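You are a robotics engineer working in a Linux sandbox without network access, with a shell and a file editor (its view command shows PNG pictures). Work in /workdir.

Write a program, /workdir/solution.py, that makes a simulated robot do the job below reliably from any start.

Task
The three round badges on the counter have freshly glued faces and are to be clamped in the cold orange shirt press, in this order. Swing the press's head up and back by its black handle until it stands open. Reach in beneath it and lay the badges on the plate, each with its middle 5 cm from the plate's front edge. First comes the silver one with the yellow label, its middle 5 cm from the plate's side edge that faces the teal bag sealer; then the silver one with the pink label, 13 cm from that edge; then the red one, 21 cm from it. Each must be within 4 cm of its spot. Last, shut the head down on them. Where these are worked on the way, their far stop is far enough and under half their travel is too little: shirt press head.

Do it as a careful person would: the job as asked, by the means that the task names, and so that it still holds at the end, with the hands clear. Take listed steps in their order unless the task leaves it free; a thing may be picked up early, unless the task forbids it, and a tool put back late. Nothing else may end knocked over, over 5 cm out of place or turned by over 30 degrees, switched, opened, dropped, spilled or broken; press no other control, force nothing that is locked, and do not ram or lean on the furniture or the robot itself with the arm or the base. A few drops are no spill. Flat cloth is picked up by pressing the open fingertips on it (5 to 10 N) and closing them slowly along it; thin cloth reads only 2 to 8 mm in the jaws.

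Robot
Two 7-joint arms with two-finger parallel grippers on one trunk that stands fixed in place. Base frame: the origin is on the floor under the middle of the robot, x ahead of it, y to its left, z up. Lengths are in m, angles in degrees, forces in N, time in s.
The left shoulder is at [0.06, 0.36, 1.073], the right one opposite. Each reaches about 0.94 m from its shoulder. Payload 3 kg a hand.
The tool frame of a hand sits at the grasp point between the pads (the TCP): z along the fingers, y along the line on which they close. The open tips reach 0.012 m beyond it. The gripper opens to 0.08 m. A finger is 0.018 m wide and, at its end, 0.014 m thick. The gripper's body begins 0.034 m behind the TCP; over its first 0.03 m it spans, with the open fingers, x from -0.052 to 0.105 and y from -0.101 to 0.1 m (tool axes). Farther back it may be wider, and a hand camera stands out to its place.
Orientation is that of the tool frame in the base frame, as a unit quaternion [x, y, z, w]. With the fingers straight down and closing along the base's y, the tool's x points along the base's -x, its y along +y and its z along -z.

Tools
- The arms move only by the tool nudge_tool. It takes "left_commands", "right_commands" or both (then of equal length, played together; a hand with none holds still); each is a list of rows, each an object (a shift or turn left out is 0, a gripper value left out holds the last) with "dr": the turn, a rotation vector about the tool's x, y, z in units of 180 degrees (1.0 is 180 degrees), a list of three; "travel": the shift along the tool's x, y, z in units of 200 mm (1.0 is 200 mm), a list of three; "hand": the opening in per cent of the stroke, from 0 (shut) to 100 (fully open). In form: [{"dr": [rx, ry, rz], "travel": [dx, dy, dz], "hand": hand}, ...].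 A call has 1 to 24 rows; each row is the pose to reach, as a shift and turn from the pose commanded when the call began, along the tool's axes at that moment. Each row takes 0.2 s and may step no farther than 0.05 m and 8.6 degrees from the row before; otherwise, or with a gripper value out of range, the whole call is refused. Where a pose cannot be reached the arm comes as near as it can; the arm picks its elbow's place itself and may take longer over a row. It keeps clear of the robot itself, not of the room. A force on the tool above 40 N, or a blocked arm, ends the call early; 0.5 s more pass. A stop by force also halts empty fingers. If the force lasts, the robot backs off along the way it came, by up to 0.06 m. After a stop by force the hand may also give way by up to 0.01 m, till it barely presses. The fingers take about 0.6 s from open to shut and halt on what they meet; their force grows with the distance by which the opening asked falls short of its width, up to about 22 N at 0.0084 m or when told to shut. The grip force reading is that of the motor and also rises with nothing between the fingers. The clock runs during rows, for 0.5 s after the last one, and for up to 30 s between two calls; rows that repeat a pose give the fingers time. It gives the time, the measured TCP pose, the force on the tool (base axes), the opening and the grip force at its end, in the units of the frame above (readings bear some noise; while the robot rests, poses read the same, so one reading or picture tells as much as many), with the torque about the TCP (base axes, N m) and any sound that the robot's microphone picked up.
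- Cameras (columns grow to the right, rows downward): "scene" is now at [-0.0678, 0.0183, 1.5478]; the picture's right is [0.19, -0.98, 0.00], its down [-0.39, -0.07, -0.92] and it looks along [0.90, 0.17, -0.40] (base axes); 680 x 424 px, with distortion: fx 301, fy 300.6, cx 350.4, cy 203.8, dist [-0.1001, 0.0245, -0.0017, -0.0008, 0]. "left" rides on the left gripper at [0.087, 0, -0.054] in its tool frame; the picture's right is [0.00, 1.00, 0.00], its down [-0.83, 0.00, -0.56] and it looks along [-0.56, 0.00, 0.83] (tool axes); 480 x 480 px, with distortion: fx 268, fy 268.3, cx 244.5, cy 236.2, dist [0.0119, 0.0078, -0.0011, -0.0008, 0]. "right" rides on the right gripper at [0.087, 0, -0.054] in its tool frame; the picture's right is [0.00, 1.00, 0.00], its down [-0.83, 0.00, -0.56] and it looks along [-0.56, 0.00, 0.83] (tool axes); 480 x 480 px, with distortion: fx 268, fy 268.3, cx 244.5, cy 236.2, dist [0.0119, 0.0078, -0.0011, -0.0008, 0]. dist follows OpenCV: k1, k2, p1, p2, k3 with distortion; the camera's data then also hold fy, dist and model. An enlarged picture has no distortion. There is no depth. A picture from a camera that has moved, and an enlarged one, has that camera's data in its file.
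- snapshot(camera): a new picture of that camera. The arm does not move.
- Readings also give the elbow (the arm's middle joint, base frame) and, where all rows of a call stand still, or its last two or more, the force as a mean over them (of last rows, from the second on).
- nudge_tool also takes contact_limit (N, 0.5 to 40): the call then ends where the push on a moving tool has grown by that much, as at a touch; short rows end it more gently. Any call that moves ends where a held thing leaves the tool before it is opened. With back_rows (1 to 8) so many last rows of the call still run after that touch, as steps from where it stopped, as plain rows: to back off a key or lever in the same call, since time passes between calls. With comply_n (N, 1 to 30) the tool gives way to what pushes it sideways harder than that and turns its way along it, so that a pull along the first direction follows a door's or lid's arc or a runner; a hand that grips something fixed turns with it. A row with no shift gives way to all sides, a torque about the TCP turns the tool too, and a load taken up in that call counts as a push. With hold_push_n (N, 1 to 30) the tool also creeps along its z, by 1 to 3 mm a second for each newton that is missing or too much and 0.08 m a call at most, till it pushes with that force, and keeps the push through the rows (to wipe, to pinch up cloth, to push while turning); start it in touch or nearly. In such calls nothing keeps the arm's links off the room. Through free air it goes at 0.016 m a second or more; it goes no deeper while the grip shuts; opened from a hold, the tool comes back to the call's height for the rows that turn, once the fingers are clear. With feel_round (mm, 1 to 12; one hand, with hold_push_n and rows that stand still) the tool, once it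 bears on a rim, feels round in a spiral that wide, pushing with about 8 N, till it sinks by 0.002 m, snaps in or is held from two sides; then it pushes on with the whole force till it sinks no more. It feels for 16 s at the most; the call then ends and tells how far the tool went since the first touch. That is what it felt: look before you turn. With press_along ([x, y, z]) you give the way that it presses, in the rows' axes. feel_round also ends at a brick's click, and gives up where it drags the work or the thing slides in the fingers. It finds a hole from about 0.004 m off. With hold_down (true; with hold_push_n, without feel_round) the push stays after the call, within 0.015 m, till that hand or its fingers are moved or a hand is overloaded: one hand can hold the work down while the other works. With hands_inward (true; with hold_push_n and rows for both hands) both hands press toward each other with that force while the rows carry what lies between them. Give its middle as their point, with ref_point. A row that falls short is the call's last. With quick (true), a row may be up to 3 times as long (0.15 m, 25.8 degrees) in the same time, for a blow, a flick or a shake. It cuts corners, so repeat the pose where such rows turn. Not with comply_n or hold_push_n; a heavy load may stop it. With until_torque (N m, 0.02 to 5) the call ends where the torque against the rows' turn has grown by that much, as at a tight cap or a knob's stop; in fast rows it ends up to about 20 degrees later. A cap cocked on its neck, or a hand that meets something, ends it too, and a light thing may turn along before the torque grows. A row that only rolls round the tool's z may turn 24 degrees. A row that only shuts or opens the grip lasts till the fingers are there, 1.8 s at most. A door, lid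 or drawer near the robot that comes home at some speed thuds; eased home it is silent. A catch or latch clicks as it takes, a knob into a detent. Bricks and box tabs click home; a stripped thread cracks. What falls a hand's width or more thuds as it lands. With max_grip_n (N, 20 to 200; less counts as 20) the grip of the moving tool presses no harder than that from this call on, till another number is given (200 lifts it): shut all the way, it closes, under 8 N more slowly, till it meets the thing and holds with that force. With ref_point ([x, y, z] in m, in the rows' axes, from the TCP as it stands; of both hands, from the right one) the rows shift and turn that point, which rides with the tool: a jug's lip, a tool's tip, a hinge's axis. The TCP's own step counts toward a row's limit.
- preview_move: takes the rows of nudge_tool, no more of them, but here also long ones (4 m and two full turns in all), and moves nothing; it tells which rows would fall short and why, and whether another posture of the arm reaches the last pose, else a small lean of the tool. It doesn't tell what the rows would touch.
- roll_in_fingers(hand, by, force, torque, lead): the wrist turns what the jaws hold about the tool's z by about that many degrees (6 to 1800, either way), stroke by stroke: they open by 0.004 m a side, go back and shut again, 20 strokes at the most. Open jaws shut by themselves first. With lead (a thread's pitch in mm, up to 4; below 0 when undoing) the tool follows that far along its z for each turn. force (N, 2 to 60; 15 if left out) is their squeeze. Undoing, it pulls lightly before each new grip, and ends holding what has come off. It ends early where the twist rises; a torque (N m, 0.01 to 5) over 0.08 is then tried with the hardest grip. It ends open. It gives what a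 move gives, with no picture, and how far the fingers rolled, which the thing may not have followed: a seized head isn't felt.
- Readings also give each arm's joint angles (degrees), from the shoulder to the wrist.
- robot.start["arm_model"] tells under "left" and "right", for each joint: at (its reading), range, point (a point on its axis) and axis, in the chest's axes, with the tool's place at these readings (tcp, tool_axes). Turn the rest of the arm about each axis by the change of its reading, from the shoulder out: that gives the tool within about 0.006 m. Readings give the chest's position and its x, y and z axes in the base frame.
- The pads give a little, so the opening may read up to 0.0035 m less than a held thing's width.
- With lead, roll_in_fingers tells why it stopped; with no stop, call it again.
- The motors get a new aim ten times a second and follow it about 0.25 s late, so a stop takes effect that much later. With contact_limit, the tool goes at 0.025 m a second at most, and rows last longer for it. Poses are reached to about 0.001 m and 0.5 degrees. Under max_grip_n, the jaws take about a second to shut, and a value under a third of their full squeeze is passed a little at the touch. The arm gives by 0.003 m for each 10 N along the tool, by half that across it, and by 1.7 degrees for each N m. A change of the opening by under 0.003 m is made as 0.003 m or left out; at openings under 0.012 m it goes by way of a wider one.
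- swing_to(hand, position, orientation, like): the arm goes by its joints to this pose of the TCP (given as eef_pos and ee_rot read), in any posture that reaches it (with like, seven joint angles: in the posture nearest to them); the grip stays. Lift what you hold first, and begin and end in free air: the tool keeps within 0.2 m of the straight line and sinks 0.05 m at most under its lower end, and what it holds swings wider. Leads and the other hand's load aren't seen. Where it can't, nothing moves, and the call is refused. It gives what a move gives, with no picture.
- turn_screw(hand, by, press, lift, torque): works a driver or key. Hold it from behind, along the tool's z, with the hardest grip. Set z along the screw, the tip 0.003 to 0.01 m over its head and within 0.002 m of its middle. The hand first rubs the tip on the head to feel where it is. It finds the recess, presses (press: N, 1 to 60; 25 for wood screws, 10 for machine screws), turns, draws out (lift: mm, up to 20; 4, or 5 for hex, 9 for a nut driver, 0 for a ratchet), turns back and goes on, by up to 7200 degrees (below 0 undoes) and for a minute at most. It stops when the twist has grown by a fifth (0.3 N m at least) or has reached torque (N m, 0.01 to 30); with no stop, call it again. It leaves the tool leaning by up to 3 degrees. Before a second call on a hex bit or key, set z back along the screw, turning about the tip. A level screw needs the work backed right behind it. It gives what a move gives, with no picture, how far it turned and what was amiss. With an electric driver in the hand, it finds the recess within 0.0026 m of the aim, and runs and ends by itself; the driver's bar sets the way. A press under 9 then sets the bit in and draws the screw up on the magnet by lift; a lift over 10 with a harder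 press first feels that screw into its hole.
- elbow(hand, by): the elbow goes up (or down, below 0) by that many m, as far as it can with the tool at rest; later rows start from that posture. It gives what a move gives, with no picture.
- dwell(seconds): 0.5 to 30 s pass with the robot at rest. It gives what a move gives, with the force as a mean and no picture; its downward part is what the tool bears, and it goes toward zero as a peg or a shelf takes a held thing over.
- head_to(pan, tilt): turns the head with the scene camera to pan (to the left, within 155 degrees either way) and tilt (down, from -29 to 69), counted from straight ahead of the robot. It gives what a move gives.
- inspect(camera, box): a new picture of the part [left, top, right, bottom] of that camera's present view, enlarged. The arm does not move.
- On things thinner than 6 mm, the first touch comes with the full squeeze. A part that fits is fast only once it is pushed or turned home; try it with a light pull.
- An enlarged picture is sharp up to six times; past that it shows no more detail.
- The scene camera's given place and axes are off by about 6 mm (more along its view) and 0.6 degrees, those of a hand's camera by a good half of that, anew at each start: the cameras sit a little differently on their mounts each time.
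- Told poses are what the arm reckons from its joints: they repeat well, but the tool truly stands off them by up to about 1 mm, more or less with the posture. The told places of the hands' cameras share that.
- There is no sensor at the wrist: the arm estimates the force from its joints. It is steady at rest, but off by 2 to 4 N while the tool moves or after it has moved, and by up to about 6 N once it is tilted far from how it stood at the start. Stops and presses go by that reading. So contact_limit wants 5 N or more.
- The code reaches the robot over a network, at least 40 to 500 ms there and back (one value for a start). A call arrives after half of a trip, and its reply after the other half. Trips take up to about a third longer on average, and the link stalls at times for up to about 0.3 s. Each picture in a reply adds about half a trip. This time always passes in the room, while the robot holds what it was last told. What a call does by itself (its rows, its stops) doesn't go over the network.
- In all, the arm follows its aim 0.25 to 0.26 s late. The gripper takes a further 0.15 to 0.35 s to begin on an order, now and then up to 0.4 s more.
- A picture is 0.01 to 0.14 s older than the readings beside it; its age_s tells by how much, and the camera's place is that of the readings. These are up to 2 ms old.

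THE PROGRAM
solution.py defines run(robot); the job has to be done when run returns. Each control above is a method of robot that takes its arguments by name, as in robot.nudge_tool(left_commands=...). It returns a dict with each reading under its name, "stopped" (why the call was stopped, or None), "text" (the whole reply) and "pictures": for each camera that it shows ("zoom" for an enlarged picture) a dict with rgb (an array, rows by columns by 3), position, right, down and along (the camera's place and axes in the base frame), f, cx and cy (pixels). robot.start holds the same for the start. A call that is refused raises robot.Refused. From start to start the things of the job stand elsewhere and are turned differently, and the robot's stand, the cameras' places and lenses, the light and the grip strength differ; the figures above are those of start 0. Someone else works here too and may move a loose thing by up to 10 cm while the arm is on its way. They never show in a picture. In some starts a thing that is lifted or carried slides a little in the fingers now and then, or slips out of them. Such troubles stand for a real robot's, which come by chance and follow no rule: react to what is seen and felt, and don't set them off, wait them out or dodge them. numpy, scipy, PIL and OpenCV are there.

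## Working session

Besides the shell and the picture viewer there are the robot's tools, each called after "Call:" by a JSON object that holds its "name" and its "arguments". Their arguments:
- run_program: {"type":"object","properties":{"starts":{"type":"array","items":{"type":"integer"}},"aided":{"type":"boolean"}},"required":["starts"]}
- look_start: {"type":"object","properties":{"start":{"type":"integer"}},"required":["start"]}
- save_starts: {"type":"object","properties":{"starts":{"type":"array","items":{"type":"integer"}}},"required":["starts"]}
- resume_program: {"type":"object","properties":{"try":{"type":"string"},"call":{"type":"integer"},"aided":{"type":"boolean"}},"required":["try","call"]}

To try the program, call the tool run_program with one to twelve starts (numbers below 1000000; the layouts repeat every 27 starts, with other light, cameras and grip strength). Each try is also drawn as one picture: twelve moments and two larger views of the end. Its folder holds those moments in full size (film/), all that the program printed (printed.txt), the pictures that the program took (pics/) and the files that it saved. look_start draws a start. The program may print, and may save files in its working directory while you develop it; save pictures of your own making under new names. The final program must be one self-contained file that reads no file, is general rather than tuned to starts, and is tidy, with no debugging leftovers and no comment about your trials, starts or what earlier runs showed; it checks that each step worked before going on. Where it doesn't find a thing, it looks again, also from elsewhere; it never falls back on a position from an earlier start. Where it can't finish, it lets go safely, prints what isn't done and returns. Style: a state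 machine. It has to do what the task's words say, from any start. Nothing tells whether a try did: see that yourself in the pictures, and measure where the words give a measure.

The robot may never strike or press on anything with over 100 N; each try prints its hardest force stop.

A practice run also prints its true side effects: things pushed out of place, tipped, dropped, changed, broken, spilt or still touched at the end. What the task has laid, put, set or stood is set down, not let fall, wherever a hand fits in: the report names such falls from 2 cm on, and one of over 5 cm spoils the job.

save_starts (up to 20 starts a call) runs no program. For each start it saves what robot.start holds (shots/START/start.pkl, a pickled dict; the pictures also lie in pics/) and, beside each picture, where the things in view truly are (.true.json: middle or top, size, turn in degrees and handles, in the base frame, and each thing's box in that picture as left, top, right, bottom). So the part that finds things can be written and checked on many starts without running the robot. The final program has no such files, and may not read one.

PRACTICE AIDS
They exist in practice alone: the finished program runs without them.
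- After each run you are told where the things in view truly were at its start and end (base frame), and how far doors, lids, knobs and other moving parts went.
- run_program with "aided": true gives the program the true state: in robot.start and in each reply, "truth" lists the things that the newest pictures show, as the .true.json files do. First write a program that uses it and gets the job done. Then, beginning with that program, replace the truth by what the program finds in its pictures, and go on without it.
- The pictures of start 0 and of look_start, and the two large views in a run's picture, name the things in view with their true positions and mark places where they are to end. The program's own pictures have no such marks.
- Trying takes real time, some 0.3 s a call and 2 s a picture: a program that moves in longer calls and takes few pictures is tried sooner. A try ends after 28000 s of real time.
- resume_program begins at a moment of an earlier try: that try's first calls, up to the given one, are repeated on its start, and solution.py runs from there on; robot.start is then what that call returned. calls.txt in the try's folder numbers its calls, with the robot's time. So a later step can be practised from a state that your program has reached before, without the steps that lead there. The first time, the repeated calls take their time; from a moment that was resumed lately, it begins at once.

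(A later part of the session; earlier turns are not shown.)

```bash
cd /workdir && sed -n 571,1141p solution.py
```

```text
            for way in np.outer([1.0, -1.0], across / np.linalg.norm(across)):
                points.append(point + BAR_RADIUS * way)
                ways.append(way)

    tube(BAR + [0.0, -0.05, 0.0], BAR + [0.0, 0.05, 0.0], 12)
    edge([LABEL[0], -0.05, HEAD_TOP], [LABEL[0], 0.05, HEAD_TOP], [-1, 0, 0], 10)
    edge([LABEL[1], -0.05, HEAD_TOP], [LABEL[1], 0.05, HEAD_TOP], [1, 0, 0], 10)
    edge([HINGE_ARM[0], -0.07, HEAD_TOP], [HINGE_ARM[0], 0.07, HEAD_TOP], [-1, 0, 0], 8)
    edge([FRONT - 0.003, -0.16, HEAD_TOP], [FRONT - 0.003, 0.16, HEAD_TOP], [1, 0, 0], 16)
    for side in (-1.0, 1.0):
        tube([BAR[0], side * POST, 0.0], [BAR[0], side * POST, 0.015], 3)
        edge([LABEL[0] + 0.006, side * LABEL[2], HEAD_TOP], [LABEL[1] - 0.006, side * LABEL[2], HEAD_TOP],
             [0, side, 0], 6)
        edge([-0.41, side * HALF_WIDTH, HEAD_TOP], [-0.2, side * HALF_WIDTH, HEAD_TOP], [0, -side, 0], 12)
    return np.array(points), np.array(ways, float)


def fit_press(view, press):
    """Fit the head's outlines to a near picture. Returns the press, or None if they do not fit."""
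    orange = view.orange
    points, ways = press_outlines(press.local(view.position))
    values = np.r_[press.hinge, press.yaw]
    for span in (14, 8, 4, 3):
        press = Press(values[:3], values[3])
        pixels = view.project(press.place(points))
        lengthwise = np.cross(ways, points - press.local(view.position))
        lengthwise = np.where(np.abs(ways[:, 2:]) < 1e-9, np.cross(ways, UP), lengthwise)
        tangents = view.project(press.place(points + 1e-3 * lengthwise)) - pixels
        normals = tangents[:, ::-1] * [1.0, -1.0]
        normals *= np.sign(np.sum(normals * (view.project(press.place(points + 1e-3 * ways)) - pixels), 1))[:, None]
        normals /= np.maximum(np.linalg.norm(normals, axis=1, keepdims=True), 1e-9)
        offsets = np.arange(-span, span + 0.1, 0.25)
        line = pixels[:, None] + offsets[:, None] * normals[:, None]
        rise = pick(orange, line + normals[:, None]) - pick(orange, line - normals[:, None])
        found = line[np.arange(len(line)), rise.argmax(1)]
        good = (rise.max(1) > 8.0) & view.holds(pixels, span)
        if good.sum() < len(points) / 2:
            return None

        def misses(trial):
            shown = view.project(Press(trial[:3], trial[3]).place(points[good]))
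            return np.sum((shown - found[good]) * normals[good], 1)

        values = least_squares(misses, values, loss="cauchy", f_scale=span / 4.0,
                               x_scale=[0.001, 0.001, 0.001, 0.2]).x
    fitting = np.sum(np.abs(misses(values)) < 1.5) / len(points)
    return Press(values[:3], values[3]) if fitting > 0.6 else None


def head_angle(view, press):
    """How far the head is open, to a few degrees, by its orange front edge over the dark underside."""
    angles = np.arange(-2.0, FAR_STOP + 4.0, 0.25)
    paint, shade = (np.array([press.place(np.linspace([FRONT, -0.17, rise], [FRONT, 0.17, rise], 35), angle)
                              for angle in angles]) for rise in (PAINT_EDGE + 0.008, PAINT_EDGE - 0.008))
    contrast = view.sample(view.orange, paint)[0] - view.sample(view.orange, shade)[0]
    return float(angles[contrast.mean(1).argmax()])


def sealer_side(view, press):
    """1 or -1 as the largest teal thing on the counter stands to the left or right of the press, or None."""
    local = grid([0.0, 0.0, COUNTER + 0.04], 1.0, 0.01)
    tones, inside = view.sample(view.tones, press.place(local))
    teal = (tones[..., 1] < -0.35) & (tones[..., 2] > -0.3) & inside & (np.abs(local[..., 0] + 0.15) < 0.35)
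    _, patches = cv2.connectedComponents(teal.astype(np.uint8))
    cells = np.bincount(patches[teal], minlength=1)
    return float(np.sign(local[patches == cells.argmax(), 1].mean())) if cells.max() > 200 else None


# Finding the badges

def find_discs(view, centre, reach):
    """Round outlines of a badge's size on the level surface round the centre: clearness and place."""
    points = grid(centre + RIM_HEIGHT * UP, reach + 0.04, 0.001)
    tones, inside = view.sample(view.tones, points)
    tones = cv2.GaussianBlur(tones * np.float32([0.6, 1.0, 1.0]), (0, 0), 1.0)
    along_x, along_y = np.gradient(tones, axis=(0, 1))
    xx, yy, xy = (np.sum(a * b, -1) for a, b in ((along_x, along_x), (along_y, along_y), (along_x, along_y)))
    weight = (inside / (xx + yy + 0.03 ** 2)).astype(np.float32)
    offsets = grid(np.zeros(3), BADGE_RADIUS + 0.005, 0.001)
    ring = np.exp(-0.5 * ((apart(offsets, 0.0) - BADGE_RADIUS) / 0.001) ** 2)
    ring /= ring.sum()
    double = 2.0 * np.arctan2(offsets[..., 1], offsets[..., 0])
    score = cv2.filter2D((xx - yy) * weight, -1, ring * np.cos(double))
    score += cv2.filter2D(2.0 * xy * weight, -1, ring * np.sin(double))
    score[:35], score[-35:], score[:, :35], score[:, -35:] = 0.0, 0.0, 0.0, 0.0
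    peaks = np.argwhere((score > 0.4) & (score == cv2.dilate(score, np.ones((41, 41), np.uint8))))
    return [(float(score[row, column]), points[row, column] - RIM_HEIGHT * UP) for row, column in peaks]


def disc_tones(view, place):
    """The tones of a disc's rim, and how those of the brighter half of its middle differ from them."""
    ways = direction(np.arange(0.0, 360.0, 10.0))
    rim, face = (view.sample(view.tones, place + height * UP + np.multiply.outer(radii, ways))[0].reshape(-1, 3)
                 for height, radii in ((0.004, [0.021, 0.023, 0.025]), (FACE_HEIGHT, [0.003, 0.006, 0.009, 0.011])))
    rim = np.median(rim, 0)
    return rim, np.median(face[face[:, 0] >= np.median(face[:, 0])], 0) - rim


def name_disc(view, place):
    """Which badge a disc is, by the colours of its rim and its label, or None."""
    (_, rim_red, _), (_, redder, bluer) = disc_tones(view, place)
    if rim_red > 0.95 and redder < -0.3:
        return "red"
    if rim_red < 0.65 and bluer < -0.6:
        return "yellow"
    if rim_red < 0.55 and redder > 0.13 and bluer > 0.05:
        return "pink"
    return None


def face_down(view, place):
    """Whether a disc shows no label."""
    return bool(np.all(np.abs(disc_tones(view, place)[1]) < [0.2, 0.08, 0.1]))


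def find_badges(view, press, centre, reach, known, fallen):
    """The places of the badges that show round the centre, on the counter or the plate, by their names.

    A clear disc whose colours tell nothing counts as the badge known to lie just there, or else,
    if it lies face down, as the one that has fallen.
    """
    discs = [(score, place) for level in (press.counter, press.plate)
             for score, place in find_discs(view, at_height(centre, level), reach)
             if press.over_plate(place) == (level == press.plate)]
    found, backs = {}, {}
    for score, place in sorted(discs, key=lambda disc: -disc[0]):
        there = [name for name in known if score > 0.5 and np.linalg.norm(known[name] - place) < 0.015]
        name = name_disc(view, place) or next(iter(there), None)
        if name:
            found.setdefault(name, place)
        elif fallen and score > 0.5 and face_down(view, place):
            backs.setdefault(fallen, place)
    return {**backs, **found}


class Room:
    """How much bare surface there is round a badge's place, by the other badges and by a picture of it."""

    REACH, CELL = 0.16, 0.002

    def __init__(self, place, others, view=None):
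        points = grid(place, self.REACH, self.CELL)
        taken = np.zeros(points.shape[:2], np.uint8)
        if view is not None:
            tones, inside = view.sample(view.tones, points)
            warmth = tones[..., 1] - tones[..., 2]
            around = inside & (np.abs(apart(points, place) - 0.075) < 0.04)
            taken[around & (warmth < 0.45 * np.percentile(warmth[around], 60))] = 1
            taken = cv2.morphologyEx(taken, cv2.MORPH_OPEN, np.ones((3, 3), np.uint8))
        for other in others:
            taken[np.linalg.norm(points - other, axis=-1) < BADGE_RADIUS] = 1
        self.corner = points[0, 0]
        self.distances = np.minimum(cv2.distanceTransform(1 - taken, cv2.DIST_L2, 5) * self.CELL, self.REACH)

    def at(self, points):
        """The distance of each point from the nearest thing."""
        return pick(self.distances, (np.atleast_2d(points) - self.corner)[None, :, 1::-1] / self.CELL)[0]


# Choosing how to take a badge

Plan = namedtuple("Plan", "arm lean pick_yaw lay_yaw")


def best_yaw(arm, press, place, lean, room, shunned=()):
    """The cost and the yaw of the roomiest way for the hand to stand over a badge's place with this lean."""
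    low = place + touch_height(lean) * UP
    high = low + LIFT * UP
    options = [(np.inf, None)]
    for twist in np.arange(TWIST_RANGE[0], TWIST_RANGE[1] + 1.0, 5.0):
        yaw = arm.heading(place) + twist * arm.mirror
        frame = hanging(yaw, lean)
        stretches = arm.stretch(low, frame), arm.stretch(high, frame)
        if min(stretches) < ARM_SPAN[0] or max(stretches) > ARM_SPAN[1]:
            continue
        gap = press.gap([low, high, press.gate(low)], frame)
        if gap < 0.006:
            continue
        fingers = room.at(place + np.outer([FINGER_OUT, -FINGER_OUT], frame[:, 1])).min()
        body = room.at(place + np.outer([0.09, -0.09], frame[:, 1])).min()
        flaws = [(0.04 - fingers) / 0.008, (0.02 - body) / 0.02, (0.025 - gap) / 0.008, abs(twist) / 90.0,
                 abs(lean) / 14.0, (max(stretches) - ARM_SPAN[1] + 0.025) / 0.02]
        flaws += [(35.0 - abs(wrap(2.0 * (yaw - other))) / 2.0) / 8.0 for other in shunned]
        options.append((float(np.sum(np.maximum(flaws, 0.0) ** 2)), yaw))
    return min(options, key=lambda option: option[0])


def plan_move(arms, press, place, room, spot, spot_room, shunned):
    """The best arm and grasp for taking a badge from its place to its spot, or None.

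    The lean is the same at both ends, so that the badge stays level. The first arm is preferred.
    """
    options = [(np.inf, None)]
    for rank, arm in enumerate(arms):
        for lean in np.arange(-40.0, 25.0, 4.0):
            pick_cost, pick_yaw = best_yaw(arm, press, place, lean, room, shunned)
            if pick_yaw is not None:
                lay_cost, lay_yaw = best_yaw(arm, press, spot, lean, spot_room)
                options.append((pick_cost + lay_cost + 2.0 * rank, Plan(arm, lean, pick_yaw, lay_yaw)))
    return min(options, key=lambda option: option[0])[1]


def way_out(place, room):
    """The slide that frees a badge from a thing that may overhang it, or None if it lies free."""
    if room.at(place)[0] > BADGE_RADIUS + 0.012:
        return None
    slides = 0.025 * direction(np.arange(0.0, 360.0, 15.0))
    return slides[room.at(place + slides).argmax()]


# The job

class Job:
    """The state machine: each state does one step, checks it, and returns the state that follows."""

    TRIES = {"find_press": 2, "measure_press": 4, "open_press": 3, "shut_press": 5}
    BADGE_TRIES = 25

    def __init__(self, robot):
        self.link = Link(robot)
        self.arms = [Arm(self.link, side) for side in SHOULDERS]    # the one at work comes first
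        self.tries = Counter()
        self.press = None
        self.side = None        # the side of the press that faces the sealer
        self.angle = 0.0        # how far the head is open
        self.places = {}        # where each badge was last seen
        self.laid = []          # the badges that lie on their spots, in their order
        self.fallen = None      # the badge that has fallen and is not laid yet
        self.plan = self.room = None
        self.misses = []        # place and yaw of each grasp that failed
        self.trail = []         # the way that the held badge has come
        self.opened = self.shut = False

    def run(self):
        state = self.find_press
        while state:
            self.tries[state.__name__] += 1
            if self.tries[state.__name__] > self.TRIES.get(state.__name__, self.BADGE_TRIES):
                raise GiveUp(f"the step '{state.__name__}' keeps failing")
            state = state()

    @property
    def arm(self):
        return self.arms[0]

    @property
    def badge(self):
        """The badge whose turn it is."""
        return list(BADGES)[len(self.laid)]

    def spot(self, name):
        return self.press.place([PLATE[0] + FROM_FRONT, self.side * (PLATE[2] - BADGES[name]), PLATE_TOP])

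    def others(self):
        return [place for name, place in self.places.items() if name != self.badge]

    def shunned(self):
        """The yaws of the grasps that have failed where the badge lies."""
        return [yaw for place, yaw in self.misses if apart(place, self.places[self.badge]) < 0.015]

    def handle(self):
        """The arm that works the handle, and whether the press stands close before its shoulder."""
        bar = self.press.place(BAR)
        arm = min(self.arms, key=lambda arm: apart(bar, arm.shoulder))
        return arm, apart(bar, arm.shoulder) < 0.5

    # Moving about the open press

    def travel(self, gate, yaw, lean=0.0):
        """Take the empty hand up to travelling height, and round the open head to a gate."""
        arm = self.arm
        start = self.press.gate(arm.aim[0])
        if np.linalg.norm(start - arm.aim[0]) > 0.02:
            arm.hang(start, arm.yaw, arm.lean, step=0.03)
        for corner in self.press.corners(start, gate):
            arm.hang(corner, arm.heading(corner), grip=OPEN)
        return arm.hang(gate, yaw, lean, grip=OPEN)

    def park(self):
        if np.linalg.norm(self.arm.aim[0] - self.arm.rest) > 0.02:
            self.travel(self.arm.rest, 0.0)
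            self.arm.park()

    def use(self, arm):
        if arm is not self.arm:
            self.park()
            self.arms.reverse()

    def look(self, view, centre, reach):
        seen = find_badges(view, self.press, centre, reach, self.places, self.fallen)
        self.places.update(seen)
        return seen

    def look_from_above(self, place):
        """Hover over a place. Returns the hand's picture and the badges that it shows."""
        yaw, lean = self.arm.heading(place), 0.0
        if abs(self.press.local(place)[1]) < BESIDE and abs(wrap(self.press.yaw - yaw)) < 90.0:
            yaw = self.press.yaw
        elif apart(place, self.arm.shoulder) > 0.78:
            lean = 12.0
        self.travel(self.press.gate(place - 0.02 * direction(yaw)), yaw, lean)
        view = self.arm.snapshot()
        return view, self.look(view, place, 0.2)

    def look_from_afar(self, centre, reach):
        return self.look(self.link.watch(grid(centre, reach, reach)), centre, reach)

    def leave_handle(self, hook):
        """Let go of the handle, see whether the head stands where the hand left it, and park."""
        felt = hook.angle
        hook.leave()
        self.arm.hang(self.press.place([-0.52, 0.0, 0.4]), self.press.yaw, 15.0, grip=OPEN)
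        seen = head_angle(self.arm.snapshot(), self.press)
        self.angle = float(np.clip(felt if abs(seen - felt) < 5.0 else seen, 0.0, FAR_STOP))
        self.arm.park()

    def set_down(self):
        """Lower the held badge onto the surface beneath. Returns whether nothing was in its way."""
        height = self.press.beneath(self.arm.aim[0])[2] + touch_height(self.arm.lean) + 0.001
        return self.arm.feel_down(height) < 0.005

    def let_go(self):
        self.arm.set_grip(OPEN)
        self.arm.shift(LIFT * UP, step=0.015)

    # States

    def find_press(self):
        self.press = find_press(self.link.scene) if self.tries["find_press"] == 1 else None
        for arm in self.arms:
            arm.park()
        for pan in (0.0, -50.0, 50.0, -100.0, 100.0):
            self.press = self.press or find_press(self.link.turn_head(pan, 32.0))
        if self.press is None:
            raise GiveUp("the shirt press is nowhere to be seen")
        self.arms.sort(key=lambda arm: apart(self.press.place(BAR), arm.shoulder))
        return self.measure_press

    def measure_press(self):
        """Fit the press's outlines from just above its handle."""
        for offset in ([-0.01, 0.0, 0.16], [-0.04, 0.03, 0.19], [0.0, -0.03, 0.21]):
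            self.arm.hang(self.press.place(BAR + offset), self.press.yaw)
            view = self.arm.snapshot()
            rough = find_press(view, self.press) or self.press
            fitted = fit_press(view, rough)
            moved = np.linalg.norm((fitted or rough).place(BAR) - self.press.place(BAR))
            self.press = fitted or rough
            if fitted and moved < 0.04:
                return self.open_press if self.side else self.find_sealer
        return self.find_press

    def find_sealer(self):
        self.side = sealer_side(self.link.scene, self.press)
        for across in (0.6, -0.6):
            if self.side is None:
                self.arm.park()
                view = self.link.watch(grid(self.press.place([-0.15, across, COUNTER]), 0.4, 0.4))
                self.side = sealer_side(view, self.press)
        if self.side is None:
            raise GiveUp("the bag sealer is nowhere to be seen")
        return self.open_press

    def open_press(self):
        """Hook the bar from below: by a rolled fingertip from afar, in the crook of a finger from close by."""
        arm, close = self.handle()
        if close:
            hook = Hook(arm, self.press, ([0, 20, 55], [22, 50, 67]), -90.0, 0.0, (-0.041, -0.0165), 0.021)
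            if hook.come(self.angle, 0.01):
                hook.feel_palm(self.angle)
                hook.raise_head((1.5, 2.5))
        else:
            hook = Hook(arm, self.press, ([0, 42, 55], [66, 68, 87]), 19.0, -0.078, (0.006, 0.0), 0.011)
            if hook.come(self.angle, -0.003):
                hook.raise_head((3.0, 3.0))
        self.leave_handle(hook)
        if self.angle > FAR_STOP - 4.0:
            self.opened = True
            return self.next_badge
        if self.angle < 6.0:
            self.angle = 0.0
            return self.measure_press
        return self.open_press

    def next_badge(self):
        if len(self.laid) == len(BADGES):
            return self.shut_press
        return self.examine_badge if self.badge in self.places else self.search_badge

    def search_badge(self):
        """Look over the counter and the plate with the scene camera, then with a hand."""
        self.park()
        for across in (0.5, 0.0, 0.95, -0.5):
            if self.badge in self.look_from_afar(self.press.place([-0.3, across * self.side, COUNTER]), 0.3):
                return self.examine_badge
        for across in (0.1, 0.35, 0.6, 0.85, -0.1, -0.35):
            place = self.press.beneath(self.press.place([-0.33, across * self.side, 0.0]))
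            self.use(min(self.arms, key=lambda arm: apart(place, arm.shoulder)))
            if self.badge in self.look_from_above(place)[1]:
                return self.examine_badge
        raise GiveUp(f"the {self.badge} badge is nowhere to be seen")

    def choose_grasp(self, view=None):
        place, spot = self.press.beneath(self.places[self.badge]), self.spot(self.badge)
        self.room = Room(place, self.others(), None if self.press.over_plate(place) else view)
        self.plan = plan_move(self.arms, self.press, place, self.room, spot, Room(spot, self.others()), self.shunned())

    def examine_badge(self):
        """See the badge from above, with what lies round it, and choose the grasp."""
        place = self.places[self.badge]
        self.choose_grasp()
        self.use(self.plan.arm if self.plan else min(self.arms, key=lambda arm: apart(place, arm.shoulder)))
        view, seen = self.look_from_above(place)
        if self.badge not in seen:
            del self.places[self.badge]
            return self.search_badge
        if apart(seen[self.badge], place) > 0.04:
            return self.examine_badge
        self.choose_grasp(view)
        if self.plan is None or len(self.shunned()) > 4:
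            raise GiveUp(f"no hand can get at the {self.badge} badge")
        return self.grasp_badge

    def grasp_badge(self):
        """Look once more from close by, feel for the surface, and take the badge by its rim."""
        arm, lean, yaw, _ = self.plan
        place = self.press.beneath(self.places[self.badge])
        height = place[2] + touch_height(lean)
        self.use(arm)
        self.travel(self.press.gate(place), yaw, lean)
        if arm.hang(at_height(place, height + LIFT), yaw, lean, step=0.025):
            self.misses.append((place, yaw))
            return self.examine_badge
        seen = self.look(arm.snapshot(), place, 0.12).get(self.badge, place)
        if apart(seen, place) > 0.025:
            return self.examine_badge
        arm.move([(at_height((seen + place) / 2.0, height + LIFT), hanging(yaw, lean))])
        high = arm.feel_down(height)
        arm.shift(0.001 * UP)
        if high < 0.008:
            arm.set_grip(SHUT)
        if not arm.holds_badge:
            self.misses.append((place, yaw))
            self.let_go()
            return self.examine_badge
        if high > 0.002 - FEEL_DEPTH:
            self.press = Press(self.press.hinge + high * UP, self.press.yaw)
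        slide = way_out(place, self.room)
        if slide is not None:
            arm.move([(arm.aim[0] + 0.002 * UP + share * slide, arm.aim[1]) for share in (0.0, 1.0)], step=0.008)
        return self.carry_badge

    def carry_badge(self):
        """Keep the badge low: over the counter to the press's side, up, and in over the plate."""
        arm, lean, yaw, lay_yaw = self.plan
        start = self.press.beneath(arm.aim[0]) + (touch_height(lean) + LIFT) * UP
        goal = self.spot(self.badge) + (touch_height(lean) + LIFT) * UP
        legs = [(start, yaw)]
        if not self.press.over_plate(start):
            along, across, rise = self.press.local(start)
            stage = self.press.place([min(along, LANE), np.clip(across, -ASIDE, ASIDE), rise])
            if abs(across) > ASIDE:
                yaw = arm.heading(stage) + arm.twist(goal, lay_yaw)
            legs += [(stage, yaw), (at_height(stage, goal[2]), yaw)]
        self.trail = []
        for point, yaw in legs + [(goal, lay_yaw)]:
            stopped = arm.hang(point, yaw, lean, step=0.03)
            if not arm.holds_badge:
                return self.lose_badge
            if stopped:
                return self.put_back
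            self.trail.append((point, yaw))
        return self.lay_badge

    def lay_badge(self):
        free = self.set_down()
        if not self.arm.holds_badge:
            return self.lose_badge
        if not free:
            return self.put_back
        self.let_go()
        self.places[self.badge] = self.spot(self.badge)
        self.laid.append(self.badge)
        self.fallen = None
        return self.check_plate

    def put_back(self):
        """Something is in the way: take the badge back to where it lay, and see to the plate."""
        for point, yaw in reversed(self.trail):
            if self.arm.holds_badge:
                self.arm.hang(point, yaw, self.plan.lean, step=0.03)
        if not self.arm.holds_badge:
            return self.lose_badge
        self.set_down()
        self.places[self.badge] = self.press.beneath(self.arm.aim[0])
        self.let_go()
        return self.check_plate

    def lose_badge(self):
        print(f"The {self.badge} badge slipped out of the fingers.")
        self.places[self.badge] = self.press.beneath(self.arm.aim[0])
        self.fallen = self.badge
        self.arm.shift(LIFT * UP)
        return self.examine_badge

    def check_plate(self):
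        """From the first laid badge that is off its spot on, the badges are laid anew, in their order."""
        view, seen = self.look_from_above(self.spot("pink"))
        for index, name in enumerate(self.laid):
            if name not in seen:
                view, seen = self.look_from_above(self.spot(name))
            if name not in seen or np.linalg.norm(seen[name] - self.spot(name)) > ON_SPOT:
                print(f"The {name} badge is off its spot.")
                del self.laid[index:]
                return self.next_badge
        if self.laid and face_down(view, seen[self.laid[-1]]):
            print(f"The {self.laid[-1]} badge lies face down on its spot.")
        return self.next_badge

    def badges_moved(self):
        """Whether the scene camera shows a badge out of line with the others."""
        seen = self.look_from_afar(self.spot("pink"), 0.22)
        offsets = np.array([np.zeros(3)] + [place - self.spot(name) for name, place in seen.items()])
        return np.linalg.norm(offsets - np.median(offsets, 0), axis=1)[1:].max(initial=0.0) > ON_SPOT

    def shut_press(self):
        """Bear on the bar from above with shut fingers, or from close by hold it between the pads."""
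        arm, close = self.handle()
        self.park()
        self.use(arm)
        if close:
            hook = Hook(arm, self.press, ([0, 55], [5, 60]), -90.0, 0.0, (0.0, 0.0), 0.0)
        else:
            hook = Hook(arm, self.press, ([0, 40, 55], [45, 80, 100]), 0.0, -0.04, (-0.0195, 0.0), -0.011, SHUT)
        if hook.come(self.angle):
            if self.tries["shut_press"] < 4 and self.angle > FAR_STOP - 4.0 and self.badges_moved():
                self.leave_handle(hook)
                self.use(self.plan.arm)
                return self.check_plate
            arm.set_grip(SHUT)
            hook.lower_head()
        self.leave_handle(hook)
        self.shut = self.angle < 2.0
        return None if self.shut else self.shut_press

    # The end

    def stand_clear(self):
        """Set down what the hand still holds, and take the hand away."""
        if self.arm.holds_badge:
            self.set_down()
            self.let_go()
        if self.press:
            self.park()

    def left_to_do(self):
        steps = [("open the press", self.opened)]
        steps += [(f"lay the {name} badge", name in self.laid) for name in BADGES]
        return [step for step, done in steps + [("shut the press", self.shut)] if not done]


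def run(robot):
    job = Job(robot)
    try:
        job.run()
        print("The three badges are clamped in the press.")
    except (GiveUp, robot.Refused) as reason:
        print(f"Stopped: {reason}. Not done: {', '.join(job.left_to_do())}.")
        try:
            job.stand_clear()
        except robot.Refused as refusal:
            print(f"The hand could not be taken away: {refusal}")
```

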